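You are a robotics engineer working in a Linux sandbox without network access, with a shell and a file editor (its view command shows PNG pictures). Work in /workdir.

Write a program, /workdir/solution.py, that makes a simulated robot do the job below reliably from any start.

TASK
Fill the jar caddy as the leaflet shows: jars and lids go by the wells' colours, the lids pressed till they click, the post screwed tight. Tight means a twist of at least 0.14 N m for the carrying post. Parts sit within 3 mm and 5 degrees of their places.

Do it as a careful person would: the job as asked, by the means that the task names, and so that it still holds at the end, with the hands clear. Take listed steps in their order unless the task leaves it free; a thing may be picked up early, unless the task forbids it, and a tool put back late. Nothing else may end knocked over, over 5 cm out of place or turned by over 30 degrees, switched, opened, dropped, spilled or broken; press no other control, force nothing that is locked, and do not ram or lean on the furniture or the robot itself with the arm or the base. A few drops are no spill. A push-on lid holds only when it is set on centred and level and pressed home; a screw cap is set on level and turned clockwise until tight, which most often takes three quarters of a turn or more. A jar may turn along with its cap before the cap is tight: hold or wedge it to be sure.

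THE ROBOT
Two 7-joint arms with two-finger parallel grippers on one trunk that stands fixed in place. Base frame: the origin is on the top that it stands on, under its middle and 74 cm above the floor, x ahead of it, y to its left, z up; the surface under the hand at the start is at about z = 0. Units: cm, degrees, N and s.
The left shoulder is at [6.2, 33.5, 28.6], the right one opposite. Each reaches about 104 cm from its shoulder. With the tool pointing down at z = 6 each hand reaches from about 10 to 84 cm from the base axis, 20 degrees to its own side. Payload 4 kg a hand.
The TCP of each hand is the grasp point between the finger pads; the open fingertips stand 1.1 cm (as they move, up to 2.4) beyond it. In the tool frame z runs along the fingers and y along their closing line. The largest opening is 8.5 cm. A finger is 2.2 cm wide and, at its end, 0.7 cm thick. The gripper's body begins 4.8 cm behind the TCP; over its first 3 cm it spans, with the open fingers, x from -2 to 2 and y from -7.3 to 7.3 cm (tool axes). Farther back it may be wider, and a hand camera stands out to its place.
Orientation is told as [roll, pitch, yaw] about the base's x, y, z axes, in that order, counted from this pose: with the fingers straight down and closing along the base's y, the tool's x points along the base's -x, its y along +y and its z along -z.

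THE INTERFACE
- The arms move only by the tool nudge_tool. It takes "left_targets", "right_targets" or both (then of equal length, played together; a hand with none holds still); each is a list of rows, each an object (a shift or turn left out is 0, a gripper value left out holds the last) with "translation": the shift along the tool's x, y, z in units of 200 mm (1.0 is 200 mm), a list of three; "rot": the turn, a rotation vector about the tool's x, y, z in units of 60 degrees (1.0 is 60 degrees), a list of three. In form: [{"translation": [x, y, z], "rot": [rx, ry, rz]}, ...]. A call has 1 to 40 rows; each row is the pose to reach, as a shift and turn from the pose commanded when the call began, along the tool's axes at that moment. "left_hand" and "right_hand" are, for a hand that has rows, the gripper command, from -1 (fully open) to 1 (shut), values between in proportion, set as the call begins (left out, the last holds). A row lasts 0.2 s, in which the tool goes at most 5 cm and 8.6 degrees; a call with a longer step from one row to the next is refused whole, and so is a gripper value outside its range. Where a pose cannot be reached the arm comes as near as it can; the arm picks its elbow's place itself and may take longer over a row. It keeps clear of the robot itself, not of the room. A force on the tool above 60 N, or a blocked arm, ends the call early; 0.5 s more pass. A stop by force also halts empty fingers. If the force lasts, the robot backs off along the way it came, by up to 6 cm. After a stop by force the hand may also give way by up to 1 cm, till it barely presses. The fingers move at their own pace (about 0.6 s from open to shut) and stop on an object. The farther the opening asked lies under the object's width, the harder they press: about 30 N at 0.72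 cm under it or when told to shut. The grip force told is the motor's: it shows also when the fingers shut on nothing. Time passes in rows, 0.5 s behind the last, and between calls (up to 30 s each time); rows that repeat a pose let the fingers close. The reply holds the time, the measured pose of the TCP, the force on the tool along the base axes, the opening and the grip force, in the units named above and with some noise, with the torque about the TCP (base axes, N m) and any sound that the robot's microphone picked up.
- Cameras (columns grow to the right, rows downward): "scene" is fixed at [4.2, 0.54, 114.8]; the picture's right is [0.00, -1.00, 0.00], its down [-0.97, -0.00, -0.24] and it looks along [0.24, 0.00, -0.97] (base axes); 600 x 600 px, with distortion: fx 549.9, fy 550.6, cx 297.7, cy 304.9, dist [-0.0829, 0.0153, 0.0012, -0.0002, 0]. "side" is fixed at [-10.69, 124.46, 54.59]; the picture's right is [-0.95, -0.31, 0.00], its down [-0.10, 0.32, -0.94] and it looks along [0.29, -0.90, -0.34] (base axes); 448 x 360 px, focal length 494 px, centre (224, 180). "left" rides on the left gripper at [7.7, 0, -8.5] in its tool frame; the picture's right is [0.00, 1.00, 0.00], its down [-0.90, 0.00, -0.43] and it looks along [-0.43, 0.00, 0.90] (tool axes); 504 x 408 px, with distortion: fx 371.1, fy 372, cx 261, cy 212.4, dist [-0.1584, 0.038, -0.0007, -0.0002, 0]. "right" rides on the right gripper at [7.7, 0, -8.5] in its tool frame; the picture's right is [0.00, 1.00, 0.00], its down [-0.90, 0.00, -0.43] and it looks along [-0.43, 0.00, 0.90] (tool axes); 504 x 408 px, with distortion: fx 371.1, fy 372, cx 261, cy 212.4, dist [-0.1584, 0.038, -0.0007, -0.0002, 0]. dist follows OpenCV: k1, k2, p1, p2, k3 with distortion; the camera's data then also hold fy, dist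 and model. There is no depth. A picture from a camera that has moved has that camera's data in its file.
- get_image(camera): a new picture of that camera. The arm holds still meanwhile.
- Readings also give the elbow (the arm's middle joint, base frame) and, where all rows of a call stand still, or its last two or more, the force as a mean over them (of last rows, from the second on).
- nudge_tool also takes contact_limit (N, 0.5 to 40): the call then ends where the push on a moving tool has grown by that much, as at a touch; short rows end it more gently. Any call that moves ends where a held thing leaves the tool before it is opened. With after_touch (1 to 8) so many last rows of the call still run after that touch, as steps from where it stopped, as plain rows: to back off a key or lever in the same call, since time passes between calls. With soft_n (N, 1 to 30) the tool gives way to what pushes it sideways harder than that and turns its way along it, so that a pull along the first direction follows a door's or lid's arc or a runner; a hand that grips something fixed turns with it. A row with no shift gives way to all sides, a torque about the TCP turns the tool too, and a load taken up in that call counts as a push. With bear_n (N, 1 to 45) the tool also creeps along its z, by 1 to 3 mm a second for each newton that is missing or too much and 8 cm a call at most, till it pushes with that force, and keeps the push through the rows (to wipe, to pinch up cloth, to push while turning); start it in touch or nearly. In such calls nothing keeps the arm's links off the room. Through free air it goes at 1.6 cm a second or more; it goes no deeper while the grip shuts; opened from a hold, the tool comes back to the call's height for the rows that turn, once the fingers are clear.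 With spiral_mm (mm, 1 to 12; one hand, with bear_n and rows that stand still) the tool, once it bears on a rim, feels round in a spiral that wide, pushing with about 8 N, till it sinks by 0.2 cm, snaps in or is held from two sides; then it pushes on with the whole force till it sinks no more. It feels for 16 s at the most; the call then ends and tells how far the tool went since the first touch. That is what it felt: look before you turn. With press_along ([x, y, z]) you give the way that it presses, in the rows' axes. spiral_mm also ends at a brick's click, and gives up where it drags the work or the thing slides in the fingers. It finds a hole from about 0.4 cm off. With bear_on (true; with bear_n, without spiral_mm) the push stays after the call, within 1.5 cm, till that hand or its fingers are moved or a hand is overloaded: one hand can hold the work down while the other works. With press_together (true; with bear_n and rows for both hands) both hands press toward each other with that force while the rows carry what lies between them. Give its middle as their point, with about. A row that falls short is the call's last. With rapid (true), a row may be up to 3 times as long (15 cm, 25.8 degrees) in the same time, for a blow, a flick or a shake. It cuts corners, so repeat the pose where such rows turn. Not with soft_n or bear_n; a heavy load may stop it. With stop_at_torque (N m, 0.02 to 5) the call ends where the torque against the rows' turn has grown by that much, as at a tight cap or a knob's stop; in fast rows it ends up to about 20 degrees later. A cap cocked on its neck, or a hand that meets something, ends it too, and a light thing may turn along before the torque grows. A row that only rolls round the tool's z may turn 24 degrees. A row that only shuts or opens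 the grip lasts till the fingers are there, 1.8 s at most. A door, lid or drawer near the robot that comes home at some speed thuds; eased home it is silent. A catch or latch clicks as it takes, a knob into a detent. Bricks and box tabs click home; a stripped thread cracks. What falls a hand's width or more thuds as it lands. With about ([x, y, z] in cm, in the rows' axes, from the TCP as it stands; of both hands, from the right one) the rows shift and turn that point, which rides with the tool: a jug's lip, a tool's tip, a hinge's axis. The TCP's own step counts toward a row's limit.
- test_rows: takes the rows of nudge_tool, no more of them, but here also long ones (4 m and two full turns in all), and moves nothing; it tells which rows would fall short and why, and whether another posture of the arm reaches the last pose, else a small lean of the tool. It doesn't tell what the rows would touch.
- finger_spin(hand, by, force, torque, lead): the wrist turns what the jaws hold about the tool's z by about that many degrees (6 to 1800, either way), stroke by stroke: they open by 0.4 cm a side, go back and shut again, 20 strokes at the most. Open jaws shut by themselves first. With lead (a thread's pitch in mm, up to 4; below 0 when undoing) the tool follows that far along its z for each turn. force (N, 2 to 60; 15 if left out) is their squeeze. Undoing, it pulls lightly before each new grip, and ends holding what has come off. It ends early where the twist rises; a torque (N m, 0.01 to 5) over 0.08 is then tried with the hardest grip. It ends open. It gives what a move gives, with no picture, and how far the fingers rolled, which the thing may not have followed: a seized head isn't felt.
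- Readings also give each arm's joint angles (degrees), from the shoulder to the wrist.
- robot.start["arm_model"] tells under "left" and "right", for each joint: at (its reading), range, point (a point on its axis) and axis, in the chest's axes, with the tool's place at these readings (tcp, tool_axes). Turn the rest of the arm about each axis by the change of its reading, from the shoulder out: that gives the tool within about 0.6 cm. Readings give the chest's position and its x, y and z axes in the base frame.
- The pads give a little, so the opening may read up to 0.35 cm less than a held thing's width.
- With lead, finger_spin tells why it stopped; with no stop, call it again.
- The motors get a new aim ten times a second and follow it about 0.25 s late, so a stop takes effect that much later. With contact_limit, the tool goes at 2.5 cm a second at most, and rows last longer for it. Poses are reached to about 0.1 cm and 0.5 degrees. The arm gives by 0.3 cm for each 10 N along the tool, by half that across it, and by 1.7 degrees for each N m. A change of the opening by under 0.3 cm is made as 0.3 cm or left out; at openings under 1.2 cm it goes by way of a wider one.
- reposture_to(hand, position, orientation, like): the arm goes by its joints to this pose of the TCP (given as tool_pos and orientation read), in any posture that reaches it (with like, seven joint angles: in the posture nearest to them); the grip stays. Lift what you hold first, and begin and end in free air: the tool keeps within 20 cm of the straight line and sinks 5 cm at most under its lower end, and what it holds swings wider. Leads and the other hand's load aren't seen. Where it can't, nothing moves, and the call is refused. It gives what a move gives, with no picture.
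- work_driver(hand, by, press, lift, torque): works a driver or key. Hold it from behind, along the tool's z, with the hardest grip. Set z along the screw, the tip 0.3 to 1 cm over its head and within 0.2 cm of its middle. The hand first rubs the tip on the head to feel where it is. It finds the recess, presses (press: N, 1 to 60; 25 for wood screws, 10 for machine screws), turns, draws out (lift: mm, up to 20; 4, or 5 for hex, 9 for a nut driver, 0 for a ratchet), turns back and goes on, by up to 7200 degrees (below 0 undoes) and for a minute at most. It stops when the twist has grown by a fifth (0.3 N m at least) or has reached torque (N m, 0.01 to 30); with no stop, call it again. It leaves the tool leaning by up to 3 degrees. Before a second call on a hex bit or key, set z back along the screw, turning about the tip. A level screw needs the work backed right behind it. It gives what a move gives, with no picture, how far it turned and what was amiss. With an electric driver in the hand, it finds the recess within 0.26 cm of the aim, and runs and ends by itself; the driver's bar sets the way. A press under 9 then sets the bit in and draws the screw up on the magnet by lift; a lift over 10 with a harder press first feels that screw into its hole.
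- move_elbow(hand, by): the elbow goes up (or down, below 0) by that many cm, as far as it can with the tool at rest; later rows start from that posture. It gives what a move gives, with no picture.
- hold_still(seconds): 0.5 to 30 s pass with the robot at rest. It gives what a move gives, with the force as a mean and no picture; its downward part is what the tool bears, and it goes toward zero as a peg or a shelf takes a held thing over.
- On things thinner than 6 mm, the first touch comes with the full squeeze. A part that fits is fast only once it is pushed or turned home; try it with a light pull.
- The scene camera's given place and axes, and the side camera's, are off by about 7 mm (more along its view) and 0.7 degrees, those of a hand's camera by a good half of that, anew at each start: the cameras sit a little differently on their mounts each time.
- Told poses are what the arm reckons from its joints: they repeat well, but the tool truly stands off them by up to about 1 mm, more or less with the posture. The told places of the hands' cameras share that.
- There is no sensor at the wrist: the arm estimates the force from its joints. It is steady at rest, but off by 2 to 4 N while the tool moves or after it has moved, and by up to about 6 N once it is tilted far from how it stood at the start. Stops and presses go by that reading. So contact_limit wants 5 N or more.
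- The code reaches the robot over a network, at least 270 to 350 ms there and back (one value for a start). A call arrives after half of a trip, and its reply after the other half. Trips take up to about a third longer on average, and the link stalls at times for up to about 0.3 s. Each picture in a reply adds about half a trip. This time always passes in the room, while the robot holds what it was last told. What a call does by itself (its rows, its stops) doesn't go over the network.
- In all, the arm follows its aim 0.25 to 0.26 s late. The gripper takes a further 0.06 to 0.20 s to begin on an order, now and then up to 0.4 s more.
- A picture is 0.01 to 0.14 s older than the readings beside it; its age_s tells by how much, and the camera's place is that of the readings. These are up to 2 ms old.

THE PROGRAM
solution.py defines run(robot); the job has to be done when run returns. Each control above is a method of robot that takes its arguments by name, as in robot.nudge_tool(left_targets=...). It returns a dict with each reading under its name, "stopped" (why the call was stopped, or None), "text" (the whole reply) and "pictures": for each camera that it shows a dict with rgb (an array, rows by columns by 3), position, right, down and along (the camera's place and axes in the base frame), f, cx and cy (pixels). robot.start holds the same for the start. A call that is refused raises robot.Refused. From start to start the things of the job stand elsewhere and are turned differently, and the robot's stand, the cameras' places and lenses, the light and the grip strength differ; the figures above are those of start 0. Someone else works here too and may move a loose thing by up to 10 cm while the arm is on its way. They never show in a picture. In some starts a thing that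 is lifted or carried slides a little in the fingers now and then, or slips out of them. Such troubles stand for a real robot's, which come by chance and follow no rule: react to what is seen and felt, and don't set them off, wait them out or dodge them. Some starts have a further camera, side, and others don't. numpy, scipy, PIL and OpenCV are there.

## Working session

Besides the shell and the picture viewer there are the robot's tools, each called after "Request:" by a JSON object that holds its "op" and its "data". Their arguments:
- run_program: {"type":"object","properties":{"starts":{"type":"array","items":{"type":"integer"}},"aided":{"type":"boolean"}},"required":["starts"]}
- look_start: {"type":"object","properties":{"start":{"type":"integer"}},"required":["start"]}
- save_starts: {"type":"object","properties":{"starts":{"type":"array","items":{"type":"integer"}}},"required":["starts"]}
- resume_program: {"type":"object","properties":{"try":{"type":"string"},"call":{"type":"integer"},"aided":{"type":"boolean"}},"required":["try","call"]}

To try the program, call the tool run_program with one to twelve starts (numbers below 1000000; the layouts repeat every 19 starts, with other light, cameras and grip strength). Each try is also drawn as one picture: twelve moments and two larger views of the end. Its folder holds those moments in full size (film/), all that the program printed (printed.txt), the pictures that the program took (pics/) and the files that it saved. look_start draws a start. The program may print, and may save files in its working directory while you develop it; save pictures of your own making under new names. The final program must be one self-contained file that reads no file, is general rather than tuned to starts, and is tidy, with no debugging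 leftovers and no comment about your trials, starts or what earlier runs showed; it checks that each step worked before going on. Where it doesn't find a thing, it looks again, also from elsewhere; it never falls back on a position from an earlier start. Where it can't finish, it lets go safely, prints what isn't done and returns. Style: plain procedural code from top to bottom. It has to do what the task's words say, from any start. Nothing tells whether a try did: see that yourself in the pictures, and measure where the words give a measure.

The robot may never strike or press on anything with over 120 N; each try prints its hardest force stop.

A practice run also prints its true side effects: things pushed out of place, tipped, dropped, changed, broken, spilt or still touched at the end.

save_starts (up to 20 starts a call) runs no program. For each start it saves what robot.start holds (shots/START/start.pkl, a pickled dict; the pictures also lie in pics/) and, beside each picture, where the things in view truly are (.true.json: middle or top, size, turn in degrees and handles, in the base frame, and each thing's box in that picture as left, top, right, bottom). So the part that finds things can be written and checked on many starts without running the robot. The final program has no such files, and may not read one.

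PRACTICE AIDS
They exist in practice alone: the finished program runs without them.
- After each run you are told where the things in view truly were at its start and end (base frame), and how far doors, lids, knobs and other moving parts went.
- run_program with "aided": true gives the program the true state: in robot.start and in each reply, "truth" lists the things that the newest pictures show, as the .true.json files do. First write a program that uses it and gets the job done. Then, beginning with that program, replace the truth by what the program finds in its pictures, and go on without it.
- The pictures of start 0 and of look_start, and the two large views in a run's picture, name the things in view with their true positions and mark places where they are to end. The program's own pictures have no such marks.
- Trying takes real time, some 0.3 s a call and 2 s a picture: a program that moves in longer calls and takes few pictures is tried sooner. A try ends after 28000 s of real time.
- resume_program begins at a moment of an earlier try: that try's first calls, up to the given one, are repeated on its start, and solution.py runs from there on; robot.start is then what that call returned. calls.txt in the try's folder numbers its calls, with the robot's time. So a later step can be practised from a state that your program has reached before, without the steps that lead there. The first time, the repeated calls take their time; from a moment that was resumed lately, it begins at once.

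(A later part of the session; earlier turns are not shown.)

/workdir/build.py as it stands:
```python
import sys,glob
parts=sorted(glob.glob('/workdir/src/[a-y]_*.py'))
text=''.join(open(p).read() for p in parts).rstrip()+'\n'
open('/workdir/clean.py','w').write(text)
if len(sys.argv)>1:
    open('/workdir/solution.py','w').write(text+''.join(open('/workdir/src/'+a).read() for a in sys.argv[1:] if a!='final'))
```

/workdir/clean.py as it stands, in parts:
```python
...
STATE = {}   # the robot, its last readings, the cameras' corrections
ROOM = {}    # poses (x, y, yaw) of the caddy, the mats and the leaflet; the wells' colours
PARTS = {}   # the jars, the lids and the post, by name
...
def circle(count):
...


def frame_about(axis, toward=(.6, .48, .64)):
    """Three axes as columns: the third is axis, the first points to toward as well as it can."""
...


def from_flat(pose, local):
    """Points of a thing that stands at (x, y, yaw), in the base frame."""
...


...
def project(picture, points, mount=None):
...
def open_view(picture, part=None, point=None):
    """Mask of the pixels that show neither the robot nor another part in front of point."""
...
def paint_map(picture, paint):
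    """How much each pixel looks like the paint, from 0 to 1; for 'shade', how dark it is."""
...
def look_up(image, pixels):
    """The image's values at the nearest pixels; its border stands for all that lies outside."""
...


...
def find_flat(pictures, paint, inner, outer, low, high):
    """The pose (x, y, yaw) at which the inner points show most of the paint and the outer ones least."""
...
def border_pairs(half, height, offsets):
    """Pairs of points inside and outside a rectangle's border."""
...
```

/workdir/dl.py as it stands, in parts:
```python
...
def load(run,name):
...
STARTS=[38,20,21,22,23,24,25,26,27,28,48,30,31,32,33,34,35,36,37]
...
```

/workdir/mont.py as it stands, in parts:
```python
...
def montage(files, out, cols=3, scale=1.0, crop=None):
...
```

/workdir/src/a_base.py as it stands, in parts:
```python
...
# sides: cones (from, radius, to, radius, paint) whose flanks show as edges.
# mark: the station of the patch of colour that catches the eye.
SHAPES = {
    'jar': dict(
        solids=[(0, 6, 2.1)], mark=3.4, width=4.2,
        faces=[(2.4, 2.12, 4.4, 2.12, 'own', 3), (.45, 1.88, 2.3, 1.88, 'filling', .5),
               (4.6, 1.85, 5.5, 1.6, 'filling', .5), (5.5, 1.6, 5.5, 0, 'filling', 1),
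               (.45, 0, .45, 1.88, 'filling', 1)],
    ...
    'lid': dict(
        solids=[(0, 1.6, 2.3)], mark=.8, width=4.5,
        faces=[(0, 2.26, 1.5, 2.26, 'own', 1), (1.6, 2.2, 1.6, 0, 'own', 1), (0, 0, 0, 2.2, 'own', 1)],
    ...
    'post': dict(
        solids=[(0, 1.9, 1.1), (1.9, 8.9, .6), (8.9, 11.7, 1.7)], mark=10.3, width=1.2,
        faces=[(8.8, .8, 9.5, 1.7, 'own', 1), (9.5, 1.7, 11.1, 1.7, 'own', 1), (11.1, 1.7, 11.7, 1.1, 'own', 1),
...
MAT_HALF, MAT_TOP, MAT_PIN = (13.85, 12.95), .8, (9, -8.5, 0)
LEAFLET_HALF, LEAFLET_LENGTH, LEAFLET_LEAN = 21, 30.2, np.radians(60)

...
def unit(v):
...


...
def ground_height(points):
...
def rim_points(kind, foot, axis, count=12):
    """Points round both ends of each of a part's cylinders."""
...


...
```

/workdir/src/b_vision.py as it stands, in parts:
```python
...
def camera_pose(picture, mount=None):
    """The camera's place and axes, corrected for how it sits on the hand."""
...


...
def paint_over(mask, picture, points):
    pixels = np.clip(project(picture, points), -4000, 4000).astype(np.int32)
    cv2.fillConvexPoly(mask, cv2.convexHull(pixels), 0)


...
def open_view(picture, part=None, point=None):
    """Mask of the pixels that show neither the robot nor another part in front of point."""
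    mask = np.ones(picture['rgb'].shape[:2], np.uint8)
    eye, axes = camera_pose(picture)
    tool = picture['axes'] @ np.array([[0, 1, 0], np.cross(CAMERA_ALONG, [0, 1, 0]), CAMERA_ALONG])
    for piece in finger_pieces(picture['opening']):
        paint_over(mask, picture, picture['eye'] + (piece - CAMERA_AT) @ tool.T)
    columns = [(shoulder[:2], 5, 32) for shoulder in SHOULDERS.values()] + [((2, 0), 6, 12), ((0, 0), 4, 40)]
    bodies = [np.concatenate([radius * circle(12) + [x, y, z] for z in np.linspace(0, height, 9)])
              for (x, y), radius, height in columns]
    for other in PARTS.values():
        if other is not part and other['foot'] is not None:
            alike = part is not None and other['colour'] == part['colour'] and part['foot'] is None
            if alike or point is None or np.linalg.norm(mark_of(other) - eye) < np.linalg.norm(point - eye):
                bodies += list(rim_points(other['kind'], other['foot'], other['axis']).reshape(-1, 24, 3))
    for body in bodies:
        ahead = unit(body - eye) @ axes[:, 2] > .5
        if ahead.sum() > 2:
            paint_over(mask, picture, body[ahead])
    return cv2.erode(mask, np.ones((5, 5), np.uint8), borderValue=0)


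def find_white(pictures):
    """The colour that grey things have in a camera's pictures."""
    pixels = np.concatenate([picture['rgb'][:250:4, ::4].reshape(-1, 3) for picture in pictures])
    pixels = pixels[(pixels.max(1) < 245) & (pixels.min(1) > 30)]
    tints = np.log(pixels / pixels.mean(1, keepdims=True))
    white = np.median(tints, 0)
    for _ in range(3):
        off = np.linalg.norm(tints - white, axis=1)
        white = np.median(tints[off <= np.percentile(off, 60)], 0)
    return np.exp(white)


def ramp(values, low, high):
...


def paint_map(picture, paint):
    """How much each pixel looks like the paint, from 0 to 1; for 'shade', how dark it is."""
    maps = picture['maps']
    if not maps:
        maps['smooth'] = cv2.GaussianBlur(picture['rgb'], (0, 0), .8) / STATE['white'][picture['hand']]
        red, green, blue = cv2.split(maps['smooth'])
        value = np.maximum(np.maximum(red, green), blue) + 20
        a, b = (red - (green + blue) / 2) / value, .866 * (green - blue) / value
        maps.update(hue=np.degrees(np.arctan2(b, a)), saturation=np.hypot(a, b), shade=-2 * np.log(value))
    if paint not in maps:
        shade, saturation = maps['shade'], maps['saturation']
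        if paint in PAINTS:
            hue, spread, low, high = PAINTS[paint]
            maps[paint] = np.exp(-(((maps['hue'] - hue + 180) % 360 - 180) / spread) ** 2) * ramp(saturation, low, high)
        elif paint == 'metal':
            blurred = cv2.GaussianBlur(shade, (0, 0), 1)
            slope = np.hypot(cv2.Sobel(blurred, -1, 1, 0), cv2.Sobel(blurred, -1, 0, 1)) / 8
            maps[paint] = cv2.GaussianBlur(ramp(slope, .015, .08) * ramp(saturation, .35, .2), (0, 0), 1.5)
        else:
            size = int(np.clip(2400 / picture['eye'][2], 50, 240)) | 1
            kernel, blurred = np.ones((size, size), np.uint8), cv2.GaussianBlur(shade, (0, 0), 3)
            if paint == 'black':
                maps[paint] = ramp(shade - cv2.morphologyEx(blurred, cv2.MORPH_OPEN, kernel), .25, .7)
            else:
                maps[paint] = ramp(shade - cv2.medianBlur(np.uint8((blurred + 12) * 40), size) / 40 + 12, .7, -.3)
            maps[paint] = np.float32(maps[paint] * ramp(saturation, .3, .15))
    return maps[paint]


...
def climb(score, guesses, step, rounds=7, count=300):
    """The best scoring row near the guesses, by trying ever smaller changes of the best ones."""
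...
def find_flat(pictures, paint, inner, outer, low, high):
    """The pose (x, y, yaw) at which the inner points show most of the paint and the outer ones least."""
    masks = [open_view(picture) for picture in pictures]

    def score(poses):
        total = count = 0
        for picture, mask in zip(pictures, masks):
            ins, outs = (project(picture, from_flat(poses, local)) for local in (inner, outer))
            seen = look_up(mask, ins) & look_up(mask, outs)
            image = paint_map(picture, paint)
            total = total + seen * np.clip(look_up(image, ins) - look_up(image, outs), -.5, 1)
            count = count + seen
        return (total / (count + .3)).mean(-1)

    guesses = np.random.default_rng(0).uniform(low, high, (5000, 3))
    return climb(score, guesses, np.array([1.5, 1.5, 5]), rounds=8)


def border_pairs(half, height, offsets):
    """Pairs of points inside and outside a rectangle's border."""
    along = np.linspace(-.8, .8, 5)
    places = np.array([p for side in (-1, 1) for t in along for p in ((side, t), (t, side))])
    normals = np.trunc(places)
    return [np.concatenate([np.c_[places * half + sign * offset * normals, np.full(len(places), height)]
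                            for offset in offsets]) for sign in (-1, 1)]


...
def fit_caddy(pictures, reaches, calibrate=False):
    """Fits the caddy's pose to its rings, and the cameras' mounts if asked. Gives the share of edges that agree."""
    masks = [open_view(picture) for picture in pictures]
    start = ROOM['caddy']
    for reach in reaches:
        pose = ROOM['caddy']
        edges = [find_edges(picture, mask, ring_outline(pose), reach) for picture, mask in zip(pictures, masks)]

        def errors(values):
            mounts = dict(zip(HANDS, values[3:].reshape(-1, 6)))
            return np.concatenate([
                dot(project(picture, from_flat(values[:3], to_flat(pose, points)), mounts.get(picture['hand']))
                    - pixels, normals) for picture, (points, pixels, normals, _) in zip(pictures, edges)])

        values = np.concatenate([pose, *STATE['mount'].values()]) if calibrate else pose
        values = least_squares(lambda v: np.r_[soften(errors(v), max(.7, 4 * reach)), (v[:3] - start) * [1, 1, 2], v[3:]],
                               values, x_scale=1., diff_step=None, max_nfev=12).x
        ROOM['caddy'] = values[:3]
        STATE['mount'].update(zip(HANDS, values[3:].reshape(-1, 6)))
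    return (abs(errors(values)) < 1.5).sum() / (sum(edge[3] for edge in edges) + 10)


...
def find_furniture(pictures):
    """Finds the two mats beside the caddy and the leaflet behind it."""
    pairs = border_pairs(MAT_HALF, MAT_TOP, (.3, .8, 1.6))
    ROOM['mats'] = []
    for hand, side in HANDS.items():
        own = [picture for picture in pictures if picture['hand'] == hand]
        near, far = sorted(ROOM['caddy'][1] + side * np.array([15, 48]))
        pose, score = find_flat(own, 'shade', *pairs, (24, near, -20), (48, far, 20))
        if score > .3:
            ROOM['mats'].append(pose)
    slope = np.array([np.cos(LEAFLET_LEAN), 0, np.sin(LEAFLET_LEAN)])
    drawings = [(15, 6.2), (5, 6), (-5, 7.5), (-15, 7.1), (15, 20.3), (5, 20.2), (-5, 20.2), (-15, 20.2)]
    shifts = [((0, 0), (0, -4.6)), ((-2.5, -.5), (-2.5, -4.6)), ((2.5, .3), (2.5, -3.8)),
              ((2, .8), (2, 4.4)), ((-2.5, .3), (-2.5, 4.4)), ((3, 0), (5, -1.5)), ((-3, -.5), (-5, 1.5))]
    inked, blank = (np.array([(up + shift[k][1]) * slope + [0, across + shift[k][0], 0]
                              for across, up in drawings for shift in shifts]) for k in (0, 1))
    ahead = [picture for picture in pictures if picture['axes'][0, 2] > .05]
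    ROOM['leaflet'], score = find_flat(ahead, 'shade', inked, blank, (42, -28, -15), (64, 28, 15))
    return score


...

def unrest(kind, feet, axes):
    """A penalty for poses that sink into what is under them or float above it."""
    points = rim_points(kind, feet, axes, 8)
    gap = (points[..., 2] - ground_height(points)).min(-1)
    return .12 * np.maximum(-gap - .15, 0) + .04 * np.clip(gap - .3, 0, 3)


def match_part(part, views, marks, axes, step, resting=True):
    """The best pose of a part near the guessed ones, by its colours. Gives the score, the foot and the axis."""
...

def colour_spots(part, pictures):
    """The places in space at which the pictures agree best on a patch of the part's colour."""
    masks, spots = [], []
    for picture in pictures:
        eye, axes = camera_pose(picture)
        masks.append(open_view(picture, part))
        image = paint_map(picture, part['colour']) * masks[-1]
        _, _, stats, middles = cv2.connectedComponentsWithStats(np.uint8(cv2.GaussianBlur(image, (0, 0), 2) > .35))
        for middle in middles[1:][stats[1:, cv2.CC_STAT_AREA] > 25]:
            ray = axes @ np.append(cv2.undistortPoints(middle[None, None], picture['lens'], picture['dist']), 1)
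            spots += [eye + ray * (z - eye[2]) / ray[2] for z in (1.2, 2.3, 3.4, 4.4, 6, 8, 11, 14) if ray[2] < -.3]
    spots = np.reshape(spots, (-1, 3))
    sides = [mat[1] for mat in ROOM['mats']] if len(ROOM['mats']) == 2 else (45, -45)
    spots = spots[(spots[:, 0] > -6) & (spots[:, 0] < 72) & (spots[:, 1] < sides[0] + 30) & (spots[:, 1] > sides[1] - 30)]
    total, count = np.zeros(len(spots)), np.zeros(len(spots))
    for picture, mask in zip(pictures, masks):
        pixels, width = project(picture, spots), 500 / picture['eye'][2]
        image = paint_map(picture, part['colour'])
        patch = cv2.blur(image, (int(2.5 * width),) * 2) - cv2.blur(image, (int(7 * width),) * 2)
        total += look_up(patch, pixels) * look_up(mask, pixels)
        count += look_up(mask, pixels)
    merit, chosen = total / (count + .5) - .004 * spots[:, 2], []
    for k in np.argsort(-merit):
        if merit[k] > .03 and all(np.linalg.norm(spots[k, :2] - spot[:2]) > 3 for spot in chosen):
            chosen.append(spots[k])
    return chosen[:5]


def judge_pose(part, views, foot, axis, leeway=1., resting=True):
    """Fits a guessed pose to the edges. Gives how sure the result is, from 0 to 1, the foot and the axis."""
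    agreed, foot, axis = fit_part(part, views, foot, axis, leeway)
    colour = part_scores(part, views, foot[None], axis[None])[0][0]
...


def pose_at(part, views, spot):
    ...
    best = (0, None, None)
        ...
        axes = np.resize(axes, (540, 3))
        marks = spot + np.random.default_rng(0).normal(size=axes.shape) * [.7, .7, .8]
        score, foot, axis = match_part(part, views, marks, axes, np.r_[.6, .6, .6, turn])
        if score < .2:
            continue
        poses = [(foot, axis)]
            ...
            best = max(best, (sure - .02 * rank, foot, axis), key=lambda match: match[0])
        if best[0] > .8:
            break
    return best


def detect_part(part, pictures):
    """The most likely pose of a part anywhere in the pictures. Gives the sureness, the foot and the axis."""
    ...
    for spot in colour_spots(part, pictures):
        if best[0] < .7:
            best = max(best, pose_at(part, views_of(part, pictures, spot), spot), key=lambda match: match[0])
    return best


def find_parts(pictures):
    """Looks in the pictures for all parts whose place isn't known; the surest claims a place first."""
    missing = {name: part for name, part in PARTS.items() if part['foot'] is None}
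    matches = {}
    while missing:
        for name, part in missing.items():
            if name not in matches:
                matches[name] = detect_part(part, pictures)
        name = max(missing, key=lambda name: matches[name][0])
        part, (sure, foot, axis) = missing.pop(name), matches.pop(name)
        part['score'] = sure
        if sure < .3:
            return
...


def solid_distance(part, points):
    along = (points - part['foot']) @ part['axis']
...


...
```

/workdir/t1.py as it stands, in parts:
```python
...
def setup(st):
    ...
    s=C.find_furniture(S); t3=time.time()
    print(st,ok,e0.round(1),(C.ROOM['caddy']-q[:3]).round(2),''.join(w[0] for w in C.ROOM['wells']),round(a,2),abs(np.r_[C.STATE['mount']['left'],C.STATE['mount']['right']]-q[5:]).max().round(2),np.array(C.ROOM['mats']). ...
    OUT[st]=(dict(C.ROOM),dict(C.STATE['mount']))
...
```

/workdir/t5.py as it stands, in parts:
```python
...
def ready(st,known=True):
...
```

View /workdir/start0/pics/000_scene.png

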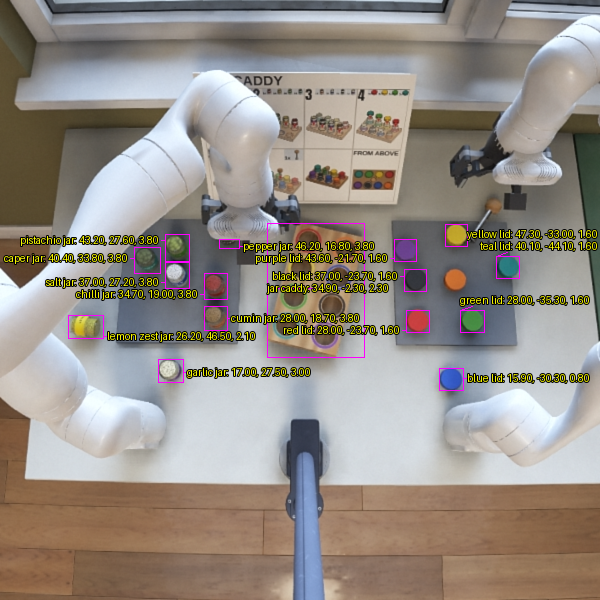

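```bash
cd /workdir; export OMP_NUM_THREADS=1 OPENBLAS_NUM_THREADS=1; cat > t6.py <<'E'
from t2 import *
room=pickle.load(open('room.pkl','rb'))
for st in STARTS:
    r=room[st][0]; print(st,r['caddy'].round(1),np.array(r['mats']).round(1).ravel(),r['leaflet'].round(1))
for st in (38,26,31,33):
    L,P=setup(st); C.ROOM.update(room[st][0]); C.STATE['mount']=room[st][1]; out=[]
    for p in P:
        if p['tag']!='s': continue
        g=np.stack(np.meshgrid(np.linspace(-12,12,25),np.linspace(-12,12,25),[.8]),-1).reshape(-1,3)
        X=np.concatenate([C.from_flat(m,g) for m in C.ROOM['mats']]); u=C.project(p,X); k=C.look_up(C.open_view(p),u)>0
        v=np.exp(-C.look_up(C.paint_map(p,'shade'),u[k])/2)-20
        out.append(tuple(np.percentile(v,[25,50,75]).astype(int).tolist()) if k.sum()>30 else None)
    print(st,out)
E
python build.py; python t6.py
```

```text
38 [ 34.8  -2.3 166.5] [ 36.9  27.4  -0.1  37.1 -32.3   1.2] [54.7  0.3 -0.7]
20 [40.2  5.6 88.5] [ 37.5  36.6  -0.3  36.7 -22.2  -1.4] [54.3  8.  -6.6]
21 [36.6  7.3 89.8] [ 35.5  37.1  -4.2  36.2 -22.6  -0.8] [53.  10.2 -1. ]
22 [37.1  3.1 80.9] [ 37.6  33.7  -1.9  37.6 -27.   -0.9] [54.1  1.6 -3.9]
23 [ 31.9   2.5 104.8] [ 31.7  32.5   0.2  31.9 -27.9  -2.7] [49.5  0.2  0.8]
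24 [ 34.5   4.5 166.3] [ 37.   30.3  -3.7  37.2 -27.   -0.8] [54.2  2.5 -1.7]
25 [42.6 -2.4 79.7] [ 36.5  27.7  -0.1  36.5 -32.   -0.9] [54.7 -6.8  1.7]
26 [37.7  2.9 88. ] [36.5 32.3 -0.4] [54.2  5.4 -4.5]
27 [36.4 -2.2 16.8] [ 37.2  27.7   1.3  37.9 -32.3   0.7] [54.4  5.   1. ]
28 [ 33.8 -13.4  96.3] [ 36.1 -41.7  -0.1] [ 52.8 -13.5  -2.6]
48 [35.8  8.9 16.5] [ 34.4  37.4 -15.1  37.5 -22.8  -7.8] [54.9  2.5 -2.3]
30 [38.8  7.5 69.2] [ 36.8  37.4  -0.6  36.4 -21.8   0. ] [53.9  7.   1. ]
31 [ 32.2   9.  170.6] [ 35.8  23.6  -2.2  32.4 -17.8   2.1] [49.5 10.6 -2.5]
32 [36.4 -7.1 90.8] [37.  22.4 -2.2] [52.5 -6.4 -0.4]
33 [35.7 12.3 83.1] [ 35.2  41.9  -6.3  36.2 -17.9   3.9] [54.2 13.4 -1.1]
34 [ 39.7 -11.1  91.7] [ 36.4  17.8  -0.7  34.2 -40.3  -4.7] [ 53.2 -13.3  -0.5]
35 [ 36.4 -13.1  94.5] [ 37.4  18.9   0.9  36.1 -42.1   0.1] [ 54.3 -13.3  -0.5]
36 [38.9  8.  93.2] [ 36.3  37.2  -3.9  36.6 -22.1  -0.1] [54.8  7.6  0.7]
37 [34.4 10.7 -8.4] [ 34.6  38.   -2.1  36.6 -22.7  -0. ] [53.7 16.3 -8.6]
38 [(143, 155, 167), (132, 159, 179), (131, 156, 172), (131, 155, 172), (131, 143, 156), (104, 121, 140), (132, 145, 153), (121, 139, 159), (166, 172, 177), (138, 152, 164), (129, 139, 152), (142, 156, 171), (144, 155, 165), (129, 144, 158), (132, 147, 154), (144, 161, 176)]
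26 [(116, 136, 147), (112, 138, 152), (124, 138, 148), (130, 154, 166), (127, 147, 158), (114, 139, 153), (128, 139, 145), (106, 128, 140), None, None, None, None, None, None, None, None]
31 [(108, 142, 156), (82, 120, 166), (82, 119, 162), (88, 120, 164), (115, 146, 177), (80, 118, 169), (92, 123, 141), (82, 107, 143), (174, 177, 179), (99, 131, 167), (87, 142, 173), (96, 134, 173), (112, 128, 147), (83, 114, 148), None, (80, 101, 128)]
33 [(93, 114, 129), (100, 122, 145), (100, 117, 134), (84, 102, 122), (114, 137, 152), (90, 110, 131), (91, 106, 125), (84, 104, 125), None, (123, 150, 174), (94, 115, 157), (117, 145, 169), (161, 172, 182), (117, 145, 166), None, (111, 133, 159)]
```

```bash
cd /workdir; export OMP_NUM_THREADS=1 OPENBLAS_NUM_THREADS=1; cat mont.py; cat > t7.py <<'E'
from t2 import *
room=pickle.load(open('room.pkl','rb'))
def orth(P,s=3.2):
    x,y=np.meshgrid(np.arange(70,5,-1/s),np.arange(70,-70,-1/s),indexing='ij'); X=np.stack([x,y,.8+0*x],-1); st=[]
    for p in P:
        if p['tag']!='s': continue
        u=C.project(p,X); m=C.look_up(C.open_view(p),u)>0; c=C.look_up(p['rgb'],u).copy(); c[~m]=np.nan; st.append(c)
    import warnings; warnings.simplefilter('ignore')
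    return np.uint8(np.nan_to_num(np.nanmedian(st,0)))[:,:,::-1].copy()
ims=[]
for st in (26,28,31,32):
    L,P=setup(st); C.ROOM.update(room[st][0]); C.STATE['mount']=room[st][1]; ims.append(orth(P))
montage(ims,'v/a.png',2,1.5)
E
python t7.py
```

```text
import sys, cv2, numpy as np
def montage(files, out, cols=3, scale=1.0, crop=None):
    ims=[]
    for f in files:
        im=cv2.imread(f) if isinstance(f,str) else f
        if crop: im=im[crop[1]:crop[3],crop[0]:crop[2]]
        im=cv2.resize(im,None,fx=scale,fy=scale,interpolation=cv2.INTER_CUBIC if scale>1 else cv2.INTER_AREA)
        if isinstance(f,str): cv2.putText(im,f[-34:],(3,12),cv2.FONT_HERSHEY_SIMPLEX,0.4,(0,255,255),1)
        ims.append(im)
    h=max(i.shape[0] for i in ims); w=max(i.shape[1] for i in ims)
    rows=(len(ims)+cols-1)//cols
    M=np.zeros((rows*h,cols*w,3),np.uint8)
    for k,i in enumerate(ims):
        M[k//cols*h:k//cols*h+i.shape[0],k%cols*w:k%cols*w+i.shape[1]]=i
    cv2.imwrite(out,M)
if __name__=='__main__':
    montage(sys.argv[4:],sys.argv[1],int(sys.argv[2]),float(sys.argv[3]))
```

View /workdir/v/a.png

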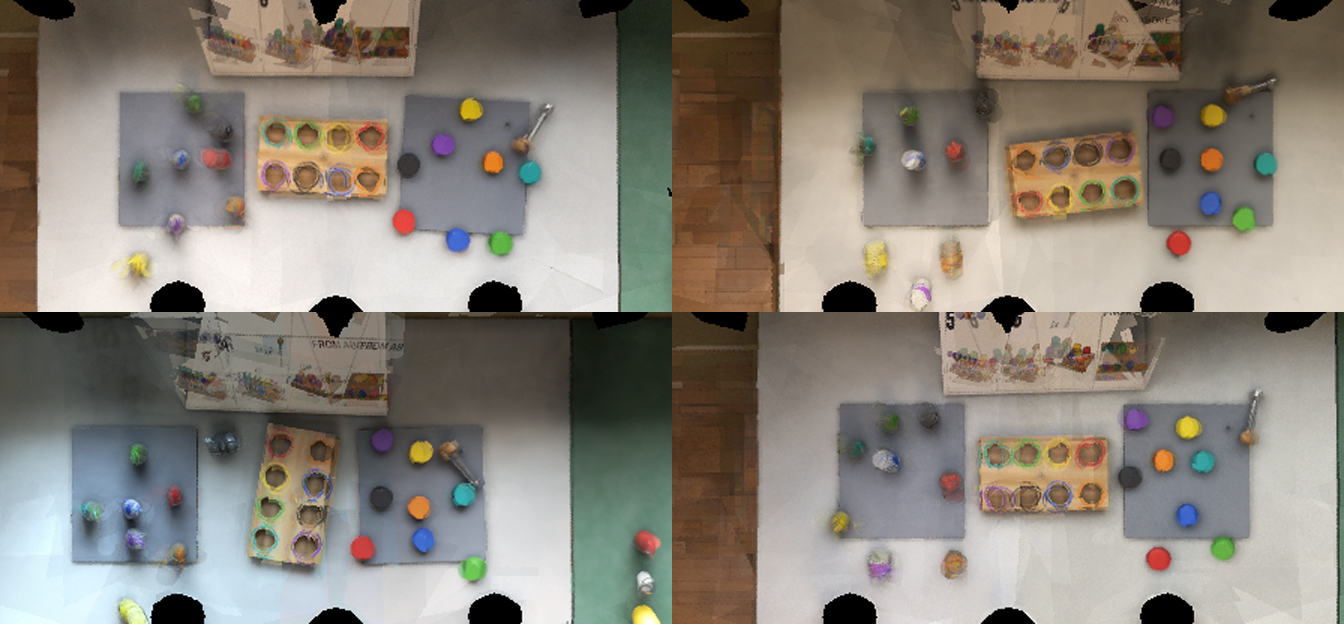

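```bash
cd /workdir; export OMP_NUM_THREADS=1 OPENBLAS_NUM_THREADS=1; cat > t6.py <<'E'
from t2 import *
room=pickle.load(open('room.pkl','rb'))
def f(st):
    L,P=setup(st); C.ROOM.update(room[st][0]); C.STATE['mount']=room[st][1]; S=[p for p in P if p['tag']=='s']; out=f'{st} '
    pairs=C.border_pairs(C.MAT_HALF,.8,(.3,.8,1.6,3))
    for h,side in C.HANDS.items():
        near,far=sorted(C.ROOM['caddy'][1]+side*np.array([18,44]))
        pose,score=C.find_flat([p for p in S if p['hand']==h],'shade',*pairs,(26,near,-18),(44,far,18))
        out+=f'{pose.round(1)} {score:.2f}  '
    return out
from multiprocessing import Pool
for o in Pool(2).imap(f,STARTS): print(o)
E
time python t6.py
```

```text
38 [36.9 27.5 -0.4] 0.49  [ 36.7 -32.2   1.9] 0.46  
20 [37.5 36.6 -0.2] 0.35  [ 36.6 -22.3  -0.2] 0.35  
21 [35.5 37.3 -4.1] 0.31  [ 36.3 -22.9  -1. ] 0.28  
22 [37.6 32.9 -1.5] 0.48  [ 37.2 -26.9  -3.6] 0.40  
23 [31.7 32.5  1. ] 0.41  [ 31.9 -27.9  -2.8] 0.38  
24 [37.  30.3 -3.7] 0.42  [ 37.2 -27.   -0.9] 0.42  
25 [36.5 27.7 -0.6] 0.40  [ 36.6 -32.2  -0.4] 0.39  
26 [36.5 32.3 -0.1] 0.39  [ 36.5 -26.   -4.9] 0.30  
27 [37.2 27.7  1.4] 0.39  [ 37.7 -32.3   0.9] 0.36  
28 [37.6 18.   0.3] 0.33  [ 38.1 -41.8   0.3] 0.39  
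48 [ 34.9  36.8 -12.2] 0.41  [ 37.6 -23.2  -8.8] 0.37  
30 [36.9 37.4 -0.4] 0.39  [ 36.4 -21.9   0.3] 0.38  
31 [31.2 41.8  0.1] 0.31  [ 32.8 -17.8   3.2] 0.35  
32 [37.4 23.4  0. ] 0.36  [ 36.5 -37.3  -5.7] 0.31  
33 [35.1 42.  -6.9] 0.51  [ 36.1 -18.8   8.5] 0.42  
34 [36.4 17.1  0.1] 0.32  [ 34.5 -40.3  -4.5] 0.36  
35 [37.4 18.9  0.9] 0.42  [ 36.2 -42.1   0. ] 0.47  
36 [36.3 37.2 -4.5] 0.39  [ 36.5 -22.5   1.2] 0.46  
37 [34.6 38.  -2.5] 0.44  [ 36.6 -22.3  -0.8] 0.44  
real	0m9.608s
user	0m17.131s
sys	0m0.921s
```

```bash
cd /workdir; export OMP_NUM_THREADS=1 OPENBLAS_NUM_THREADS=1; python - <<'E'
s=open('src/b_vision.py').read()
s=s.replace("""    return climb(score, guesses, np.array([1.5, 1.5, 5]), rounds=8)
""","""    pose = climb(score, guesses, np.array([2, 2, 6]))[0]
    return climb(score, pose[None], np.array([1, 1, 5]))
""")
s=s.replace("along = np.linspace(-.8, .8, 5)","along = np.linspace(-.85, .85, 9)")
s=s.replace("default_rng(0).uniform(low, high, (5000, 3))","default_rng(0).uniform(low, high, (3000, 3))")
open('src/b_vision.py','w').write(s)
E
python build.py; sed -i 's/(.3,.8,1.6,3)/(.3,.7,1.4)/' t6.py; time python t6.py
```

```text
38 [36.7 27.5 -0.4] 0.40  [ 36.9 -31.8  -0.3] 0.41  
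20 [37.4 36.6 -1. ] 0.32  [ 36.8 -22.3  -1. ] 0.32  
21 [40.  15.4  1.1] 0.37  [ 36.3 -22.6  -0.3] 0.29  
22 [37.6 33.7 -1.5] 0.39  [ 37.4 -27.1  -0.8] 0.39  
23 [32.1 32.5  0.5] 0.37  [ 31.7 -28.1  -3.8] 0.39  
24 [37.2 30.5 -5.5] 0.36  [ 36.9 -27.1  -0.9] 0.36  
25 [36.5 27.6 -0.1] 0.32  [ 36.7 -31.9   0.2] 0.34  
26 [36.8 32.5  0.9] 0.33  [ 35.9 -26.8  -1.9] 0.25  
27 [37.  27.8  1.3] 0.32  [ 38.3 -31.6   2.4] 0.30  
28 [36.3 17.9 -0.1] 0.30  [ 36.3 -41.7  -0.1] 0.38  
48 [ 34.8  37.6 -12. ] 0.36  [ 36.9 -23.5  -5.7] 0.31  
30 [36.7 36.8  0.1] 0.31  [ 36.5 -21.9  -0.2] 0.29  
31 [31.3 41.8 -0.3] 0.29  [ 31.3 -18.2   2.3] 0.29  
32 [36.6 22.  -0.2] 0.32  [ 37.  -36.8  -0.1] 0.30  
33 [35.3 41.9 -6.1] 0.42  [ 36.1 -17.8   2.9] 0.36  
34 [36.4 17.7 -0.5] 0.32  [ 34.2 -40.4  -5.9] 0.26  
35 [37.1 18.8  0.7] 0.35  [ 36.1 -42.1   0.2] 0.39  
36 [36.3 37.2 -4.3] 0.33  [ 36.7 -22.2  -0. ] 0.42  
37 [34.7 37.2 -1.7] 0.35  [ 36.5 -22.7  -0.1] 0.38  
real	0m12.159s
user	0m21.216s
sys	0m1.050s
```

```bash
cd /workdir; export OMP_NUM_THREADS=1 OPENBLAS_NUM_THREADS=1; python - <<'E'
s=open('src/b_vision.py').read()
s=s.replace("""saturation=np.hypot(a, b), shade=-2 * np.log(value))
""","""saturation=np.hypot(a, b), shade=-2 * np.log(value))
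        maps['slate'] = 2 * maps['shade'] + 6 * np.clip((blue - red) / value, -.1, .2)
""")
open('src/b_vision.py','w').write(s)
E
python build.py; sed -i "s/'shade',\*pairs/'slate',*pairs/" t6.py; time python t6.py
```

```text
38 [36.9 27.4 -0.1] 0.81  [ 37.  -32.1   0.3] 0.80  
20 [37.3 36.7 -0.8] 0.63  [ 36.8 -22.4  -0.5] 0.74  
21 [36.5 37.6 -4.4] 0.43  [ 36.4 -22.4  -0.5] 0.56  
22 [37.4 33.3 -1.8] 0.74  [ 37.3 -27.2  -0.7] 0.70  
23 [32.  32.3  0.3] 0.67  [ 31.7 -28.2  -3.1] 0.78  
24 [37.1 30.4 -4.6] 0.70  [ 37.  -27.2  -0.4] 0.75  
25 [36.7 27.2  0.2] 0.72  [ 36.9 -32.1  -0.2] 0.71  
26 [37.1 32.3  0.2] 0.71  [ 35.6 -26.8  -1.6] 0.56  
27 [37.5 27.6  0.6] 0.69  [ 37.9 -31.2   2.5] 0.64  
28 [37.  17.5  0.3] 0.72  [ 36.7 -41.9   0.4] 0.66  
48 [ 34.9  37.2 -12.9] 0.68  [ 37.1 -23.6  -4.6] 0.68  
30 [36.9 36.9  0.5] 0.68  [ 36.9 -22.    0.4] 0.67  
31 [31.5 42.  -0.9] 0.59  [ 32.4 -17.8   2. ] 0.69  
32 [37.  22.2  0. ] 0.70  [ 36.9 -37.    0.3] 0.75  
33 [35.6 42.1 -6.7] 0.75  [ 35.1 -17.9   0.7] 0.72  
34 [36.8 17.3  0.1] 0.77  [ 34.5 -40.6  -5. ] 0.61  
35 [36.9 18.6  1.6] 0.70  [ 35.8 -42.4   0.1] 0.78  
36 [36.6 37.4 -4.1] 0.70  [ 36.9 -22.2  -0.5] 0.81  
37 [35.1 37.5 -2.3] 0.71  [ 36.8 -22.4   0.1] 0.78  
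real	0m11.586s
user	0m20.631s
sys	0m0.929s
```

```bash
cd /workdir; export OMP_NUM_THREADS=1 OPENBLAS_NUM_THREADS=1; python - <<'E'
s=open('src/b_vision.py').read()
s=s.replace("""        near, far = sorted(ROOM['caddy'][1] + side * np.array([15, 48]))
        pose, score = find_flat(own, 'shade', *pairs, (24, near, -20), (48, far, 20))""","""        near, far = sorted(ROOM['caddy'][1] + side * np.array([18, 44]))
        pose, score = find_flat(own, 'slate', *pairs, (26, near, -18), (44, far, 18))""").replace("MAT_TOP, (.3, .8, 1.6))","MAT_TOP, (.3, .7, 1.4))")
s=s.replace("""    ROOM['leaflet'], score = find_flat(ahead, 'shade', inked, blank, (42, -28, -15), (64, 28, 15))
    return score
""","""    ROOM['leaflet'] = find_flat(ahead, 'shade', inked, blank, (42, -28, -15), (64, 28, 15))[0]
""").replace("values, x_scale=1., diff_step=None, max_nfev=12)","values, max_nfev=12)")
open('src/b_vision.py','w').write(s)
E
python build.py; sed -i 's/,round(s,2),np.diff/,np.diff/' t1.py; python t1.py | cut -c1-200; cat > t6.py <<'E'
from t5 import *
for st in STARTS:
    S,T=ready(st); out=f'{st} '
    for h,nm in (('left','black jar'),('right','black lid')):
        O=[p for p in S if p['hand']==h]
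        val=lambda p: np.exp(-C.paint_map(p,'shade')/2)-20
        px=np.concatenate([val(p)[:250:4,::4][C.paint_map(p,'saturation')[:250:4,::4]<.15] for p in O]); g=np.stack(np.meshgrid(np.linspace(-12,12,25),np.linspace(-12,12,25),[.8]),-1).reshape(-1,3)
        X=np.concatenate([C.from_flat(m,g) for m in C.ROOM['mats']]); V=[]; B=[]; F=[]
        part=C.PARTS[nm]
        for p in O:
            u=C.project(p,X); k=C.look_up(C.open_view(p),u)>0; V+=list(C.look_up(val(p),u[k]))
            if part['foot'] is not None:
                e=C.camera_pose(p)[0]; fr=C.frame_about(C.UP,e-part['foot']); m=C.open_view(p,part,part['foot'])
                pts=[part['foot']+[0,0,1.6]+C.circle(8)*1.2]*2 if h=='right' else [part['foot']+(C.circle(24)[[-2,-1,0,1,2]]*2.1+[0,0,3.4])@fr.T,part['foot']+[0,0,5.5]+C.circle(8)*1]
                for a,b in zip((B,F),pts):
                    u=C.project(p,b); k=C.look_up(m,u)>0; a+=list(C.look_up(val(p),u[k]))
        lv=np.percentile(px,70); pc=lambda v,q:(np.percentile(v,q)/lv*200).astype(int) if len(v) else None
        out+=f"{h} lv {lv:.0f} mat {pc(V,[3,15,50,85])} own {pc(B,[15,50,85])} {pc(F,[15,50,85]) if h=='left' else ''}| "
    print(out)
E
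python t6.py
```

```text
38 True [  0.3  -0.2 179.9] [ -0.    -0.   179.97] pbbotgyr 0.99 0.05 [ 36.9  27.4  -0.1  37.  -32.1   0.3] [54.8  0.4 -1. ] [0.4 1.  1.1]
20 True [ 0.2 -0.3  1.2] [ 0.   -0.    0.05] rygtobbp 0.89 0.09 [ 37.4  36.8  -0.6  36.7 -22.3  -0.1] [54.2  8.  -6.2] [0.4 1.2 1.1]
21 True [ -0.   -0.  180.2] [ -0.    -0.   179.95] pbbotgyr 0.82 0.08 [ 36.6  37.6  -4.4  36.4 -22.4  -0.4] [53.  10.3 -1.1] [0.4 1.3 1. ]
22 True [  0.3  -0.3 180.2] [ -0.     0.   180.03] pbbotgyr 1.0 0.03 [ 37.3  33.2  -1.3  37.3 -27.2  -0.8] [53.6  2.  -1.2] [0.4 0.8 1. ]
23 True [  0.2  -0.4 180. ] [ -0.01   0.01 180.01] pbbotgyr 0.99 0.08 [ 32.   32.3   0.4  31.7 -28.2  -3.1] [49.5  0.2  0.8] [0.4 1.1 1.1]
24 True [  0.4  -0.3 178.8] [ -0.    -0.   180.01] pbbotgyr 0.99 0.02 [ 37.2  30.4  -4.6  37.1 -27.3  -0.2] [54.2  2.5 -1.9] [0.4 0.9 1.1]
25 True [ 0.2  0.1 -0.7] [ 0.  0. -0.] rygtobbp 1.0 0.04 [ 36.7  27.2   0.2  36.9 -32.2   0.1] [54.7 -6.8  1.8] [0.4 0.9 1.1]
26 True [  0.1   0.  182.1] [ -0.    -0.   180.02] pbbotgyr 0.99 0.02 [ 37.1  32.3   0.2  35.6 -26.8  -1.6] [54.2  5.5 -4.6] [0.4 0.9 1.1]
27 True [0.4 0.  1.6] [ 0.   -0.    0.05] rygtobbp 0.99 0.08 [ 37.4  27.6   1.   37.9 -31.2   2.5] [54.3  5.   1.2] [0.4 1.  1.1]
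28 True [ 0.2 -0.1 -0.3] [ 0.    0.   -0.01] rygtobbp 1.0 0.03 [ 37.   17.5   0.3  36.7 -42.    0.4] [ 52.8 -13.4  -2.5] [0.4 0.9 1.1]
48 True [-0.3 -0.6  0.4] [-0.    0.   -0.05] rygtobbp 0.99 0.09 [ 34.9  37.2 -12.8  37.  -23.6  -4.6] [54.9  2.5 -2.4] [0.4 0.9 1.1]
30 True [ 0.2 -0.4  2.5] [-0.   -0.    0.02] rygtobbp 0.87 0.04 [ 36.9  36.9   0.4  37.  -21.9   0.4] [53.9  7.   1. ] [0.4 1.2 1. ]
31 True [  0.5  -0.1 179.7] [  0.    -0.   180.03] pbbotgyr 0.9 0.03 [ 31.5  42.1  -0.8  32.5 -17.8   2.1] [49.6 10.5 -2.3] [0.4 1.2 1.1]
32 True [  0.2   0.4 179.1] [ -0.    -0.   180.02] pbbotgyr 1.0 0.03 [ 37.   22.2   0.   37.  -37.    0.2] [53.1 -6.8 -4.6] [0.4 0.8 1.1]
33 True [  0.5  -0.3 180.1] [  0.01   0.   180.01] pbbotgyr 0.91 0.03 [ 35.6  42.   -6.7  35.1 -17.9   1.1] [54.2 13.4 -0.9] [0.4 1.2 1. ]
34 True [  0.1   0.4 178.9] [ -0.01  -0.   179.99] pbbotgyr 0.99 0.09 [ 36.8  17.4   0.1  34.6 -40.6  -5.2] [ 53.2 -13.2  -0.7] [0.4 1.1 1.1]
35 True [  0.3   0.  177.8] [ -0.     0.   180.02] pbbotgyr 0.99 0.03 [ 36.9  18.6   1.6  35.8 -42.3  -0.3] [ 54.4 -13.3  -0.5] [0.4 0.9 1.1]
36 True [ -0.   -0.1 180. ] [ -0.     0.   179.96] pbbotgyr 1.0 0.07 [ 36.6  37.4  -3.8  36.9 -22.2  -0.5] [54.8  7.6  0.5] [0.4 0.9 1. ]
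37 True [  0.1  -0.5 180.1] [  0.01   0.01 179.96] pbbotgyr 0.99 0.08 [ 35.   37.5  -2.4  36.7 -22.3   0.5] [53.7 16.3 -8.5] [0.4 1.1 1. ]
38 left lv 217 mat [ 92 113 137 162] own [ 35  76 105] [64 73 79]| right lv 216 mat [ 98 120 138 157] own [59 64 77] | 
20 left lv 205 mat [101 121 144 161] own [30 51 86] [65 73 96]| right lv 216 mat [ 82 109 137 157] own [53 57 64] | 
21 left lv 180 mat [ 79 104 135 161] own [ 36  79 114] [76 83 91]| right lv 270 mat [ 67 118 142 157] own [48 57 64] | 
22 left lv 197 mat [ 84 102 121 148] own [ 47  80 100] [57 64 70]| right lv 169 mat [ 78 103 130 160] own [64 67 94] | 
23 left lv 221 mat [ 84 124 157 169] own [ 33  42 111] [68 75 79]| right lv 190 mat [ 90 127 148 163] own [51 61 67] | 
24 left lv 206 mat [ 96 115 141 157] own [ 32  82 112] [75 79 89]| right lv 204 mat [101 116 134 156] own [69 72 74] | 
25 left lv 203 mat [103 128 156 174] own [37 72 86] [80 90 97]| right lv 194 mat [ 79  97 126 154] own [57 67 72] | 
26 left lv 200 mat [ 85 113 140 157] own [ 36  42 110] [70 78 86]| right lv 195 mat [ 86 105 133 156] own [52 60 62] | 
27 left lv 183 mat [100 123 136 152] own None None| right lv 195 mat [ 78 104 130 151] own [55 65 68] | 
28 left lv 193 mat [ 76  98 127 160] own [34 41 97] [60 62 67]| right lv 189 mat [ 60  77 105 125] own [45 49 55] | 
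48 left lv 201 mat [108 127 143 156] own [32 45 83] [79 84 90]| right lv 189 mat [ 96 125 145 162] own [63 72 91] | 
30 left lv 188 mat [100 121 145 158] own [ 52  82 111] [75 83 90]| right lv 189 mat [110 133 146 161] own [64 76 84] | 
31 left lv 197 mat [ 70 104 142 181] own None None| right lv 165 mat [ 71  94 147 202] own [68 69 74] | 
32 left lv 179 mat [103 118 154 176] own [37 50 93] [75 81 86]| right lv 193 mat [101 120 140 156] own [60 64 71] | 
33 left lv 201 mat [ 68  87 112 135] own [26 34 84] [62 66 70]| right lv 219 mat [ 78 100 132 158] own [66 70 78] | 
34 left lv 199 mat [ 96 130 149 165] own [54 62 69] [77 82 95]| right lv 201 mat [ 89 115 136 153] own [53 56 59] | 
35 left lv 190 mat [ 99 113 134 158] own [ 73  86 130] [72 77 79]| right lv 202 mat [ 84  98 119 147] own [51 56 65] | 
36 left lv 175 mat [ 97 116 138 164] own [27 39 87] [69 74 88]| right lv 171 mat [ 88 115 138 159] own [67 69 73] | 
37 left lv 185 mat [ 98 123 144 162] own [33 43 98] [71 78 94]| right lv 203 mat [102 124 147 166] own [65 72 73] | 
```

```bash
cd /workdir; export OMP_NUM_THREADS=1 OPENBLAS_NUM_THREADS=1; python - <<'E'
s=open('src/b_vision.py').read()
s=s.replace('''    """The colour that grey things have in a camera's pictures."""''','''    """The gains that make the table grey and of a standard brightness in a camera's pictures."""''')
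s=s.replace("""    return np.exp(white)
""","""    level = np.percentile((pixels / np.exp(white)).max(1)[off < .2], 70)
    return np.float32(np.exp(white) * level / 195)
""")
s=s.replace("""                maps[paint] = ramp(shade - cv2.morphologyEx(blurred, cv2.MORPH_OPEN, kernel), .25, .7)
""","""                maps[paint] = ramp(shade - cv2.morphologyEx(blurred, cv2.MORPH_OPEN, kernel), .25, .7) * ramp(shade, -10.1, -9.5)
""")
a=s.index("def colour_spots"); b=s.index("def judge_pose")
s=s[:a]+'''def colour_spots(part, pictures):
    """The places in space at which the pictures agree best on a patch of the part's colour."""
    images, masks, spots = [], [], []
    for picture in pictures:
        eye, axes = camera_pose(picture)
        mask = open_view(picture, part)
        sheet = from_flat(ROOM['leaflet'], [up * LEAFLET_SLOPE + [0, across, 0] for up in (2, 10, 20, 30) for across in range(-21, 22, 6)])
        paint_over(mask, picture, sheet[unit(sheet - eye) @ axes[:, 2] > .5])
        images.append(paint_map(picture, part['colour']) * mask)
        masks.append(mask)
        _, _, stats, middles = cv2.connectedComponentsWithStats(np.uint8(cv2.GaussianBlur(images[-1], (0, 0), 2) > .3))
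        for middle in middles[1:][stats[1:, cv2.CC_STAT_AREA] > 25]:
            ray = axes @ np.append(cv2.undistortPoints(middle[None, None], picture['lens'], picture['dist']), 1)
            spots += [eye + ray * (z - eye[2]) / ray[2] for z in SHAPES[part['kind']]['heights'] if ray[2] < -.3]
    spots = np.reshape(spots, (-1, 3))
    middle = np.mean([pose[1] for pose in ROOM['mats'] + [ROOM['caddy']]])
    spots = spots[(spots[:, 0] > -6) & (spots[:, 0] < 72) & (abs(spots[:, 1] - middle) < 61) & (spots[:, 2] > ground_height(spots) + .5)]
    total, count = np.zeros(len(spots)), np.zeros(len(spots))
    for picture, image, mask in zip(pictures, images, masks):
        pixels, width = project(picture, spots), 500 / picture['eye'][2]
        patch = cv2.blur(image, (int(3 * width),) * 2) - cv2.blur(image, (int(7 * width),) * 2)
        total += np.sqrt(np.maximum(look_up(patch, pixels), 0)) * look_up(mask, pixels)
        count += look_up(mask, pixels)
    merit, chosen = total / (count + 1) - .005 * spots[:, 2], []
    for k in np.argsort(-merit):
        if merit[k] > .08 and all(np.linalg.norm(spots[k, :2] - spot[:2]) > 3.5 for spot in chosen):
            chosen.append(spots[k])
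    return chosen[:5]


'''+s[b:]
s=s.replace("""    pixels = np.clip(project(picture, points), -4000, 4000).astype(np.int32)
    cv2.fillConvexPoly(mask, cv2.convexHull(pixels), 0)
""","""    eye, axes = camera_pose(picture)
    points = points[unit(points - eye) @ axes[:, 2] > .5]
    if len(points) > 2:
        cv2.fillConvexPoly(mask, cv2.convexHull(project(picture, points).astype(np.int32)), 0)
""")
s=s.replace("""        ahead = unit(body - eye) @ axes[:, 2] > .5
        if ahead.sum() > 2:
            paint_over(mask, picture, body[ahead])
""","""        paint_over(mask, picture, body)
""").replace("""    eye, axes = camera_pose(picture)
    tool =""","""    eye = picture['eye']
    tool =""").replace("sheet[unit(sheet - eye) @ axes[:, 2] > .5]","sheet")
s=s.replace("""    slope = np.array([np.cos(LEAFLET_LEAN), 0, np.sin(LEAFLET_LEAN)])
""","").replace("* slope +","* LEAFLET_SLOPE +")
s=s.replace('''def unrest(kind, feet, axes):
    """A penalty for poses that sink into what is under them or float above it."""
    points = rim_points(kind, feet, axes, 8)
    gap = (points[..., 2] - ground_height(points)).min(-1)
''','''def ground_gap(kind, feet, axes):
    points = rim_points(kind, feet, axes, 8)
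    return (points[..., 2] - ground_height(points)).min(-1)


def unrest(kind, feet, axes):
    """A penalty for poses that sink into what is under them or float above it."""
    gap = ground_gap(kind, feet, axes)
''')
s=s.replace("""        marks = spot + np.random.default_rng(0).normal(size=axes.shape) * [.7, .7, .8]
        score, foot, axis = match_part(part, views, marks, axes, np.r_[.6, .6, .6, turn])
""","""        marks = spot + np.random.default_rng(0).normal(size=axes.shape)
        marks[::3, 2] -= ground_gap(part['kind'], marks - SHAPES[part['kind']]['mark'] * axes, axes)[::3]
        score, foot, axis = match_part(part, views, marks, axes, np.r_[.6, .6, .4, turn])
""").replace("marks[::3, 2] -= ground_gap(part['kind'], marks - SHAPES[part['kind']]['mark'] * axes, axes)[::3]","marks[:360, 2] -= ground_gap(part['kind'], marks - SHAPES[part['kind']]['mark'] * axes, axes)[:360]")
s=s.replace("        if best[0] > .8:\n","        if best[0] > .7:\n").replace("        if best[0] < .7:\n","        if best[0] < .55:\n")
a=s.index("def find_parts"); b=s.index("def solid_distance")
s=s[:a]+'''def find_parts(pictures):
    """Looks in the pictures for all parts whose place isn't known; the plain ones claim their places first."""
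    for needed in (.6, .3):
        for part in sorted(PARTS.values(), key=lambda part: ('lid', 'post', 'jar').index(part['kind'])):
            if part['foot'] is None:
                sure, foot, axis = detect_part(part, pictures)
                part['score'] = sure
                if sure > needed - .2 * (part['kind'] == 'post') * needed:
                    part.update(foot=foot, axis=axis)


'''+s[b:]
open('src/b_vision.py','w').write(s)
s=open('src/a_base.py').read()
s=s.replace("LEAFLET_HALF, LEAFLET_LENGTH, LEAFLET_LEAN = 21, 30.2, np.radians(60)","LEAFLET_HALF, LEAFLET_LENGTH, LEAFLET_SLOPE = 21, 30.2, np.array([.5, 0, .866])")
s=s.replace("mark=3.4, width=4.2,","mark=3.4, width=4.2, heights=(2.2, 3.2, 4.2, 5.4, 6.6),").replace("mark=.8, width=4.5,","mark=.8, width=4.5, heights=(1.2, 2.2, 3.2, 4.4, 6, 8),").replace("mark=10.3, width=1.2,","mark=10.3, width=1.2, heights=(1.7, 2.6, 5, 8, 11, 14),")
s=s.replace("# mark: the station of the patch of colour that catches the eye.","# mark: the station of the patch of colour that catches the eye; heights: where that patch is sought.")
open('src/a_base.py','w').write(s)
E
python build.py; time python t2.py
```

```text
38 33s [orange jar 0.45 e[ 17.1 -19.2   0.3] tilt 179/0] 
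20 16s [post 0.54 eNone tilt 81/None] 
21 32s [purple jar 0.66 e[ 0.  -0.  -0.4] tilt 1/0] [red lid 0.7 e[ 0.  -0.2 -0. ] tilt 11/0] [orange lid 0.36 eNone tilt 1/None] [post 0.36 eNone tilt 91/None] 
22 19s [post 0.48 eNone tilt 81/None] 
23 28s [yellow jar 0.53 e[-0. -0. -0.] tilt 1/0] 
24 16s [post 0.52 eNone tilt 88/None] 
25 14s [post 0.52 eNone tilt 79/None] 
26 36s [orange jar 0.41 e[14.3 -8.5  0.8] tilt 13/0] [black jar 0.43 e[-1.2  0.1 -0.8] tilt 87/0] 
27 26s [black jar 0.38 e[-0.5  1.2  0.6] tilt 103/90] 
28 25s [black jar 0.53 e[-0.   0.1  0.2] tilt 1/0] 
48 13s [post 0.54 eNone tilt 88/None] 
30 12s [black lid 0.84 e[-0.  -0.  -0.1] tilt 8/0] 
31 50s [yellow jar 0.53 e[0.1 0.1 0. ] tilt 0/0] [teal jar 0.53 e[-0.   0.1 -0. ] tilt 1/0] [black jar 0.34 e[-4.3 17.7  0.4] tilt 93/90] [post 0.53 eNone tilt 89/None] 
32 12s 
33 26s [black jar 0.36 e[-0.4 -0.7  0.9] tilt 173/0] 
34 22s [post 0.45 eNone tilt 80/None] 
35 17s [post 0.53 eNone tilt 86/None] 
36 14s [post 0.5 eNone tilt 87/None] 
37 12s 
[0.01  0.002 0.013 1.635 0.   ] [0.075 0.09  0.203 4.42  0.   ]
[-0.014  0.009 -0.003  0.732  1.   ] [0.142 0.12  0.161 1.681 1.   ]
real	3m35.201s
user	7m1.483s
sys	0m3.595s
```

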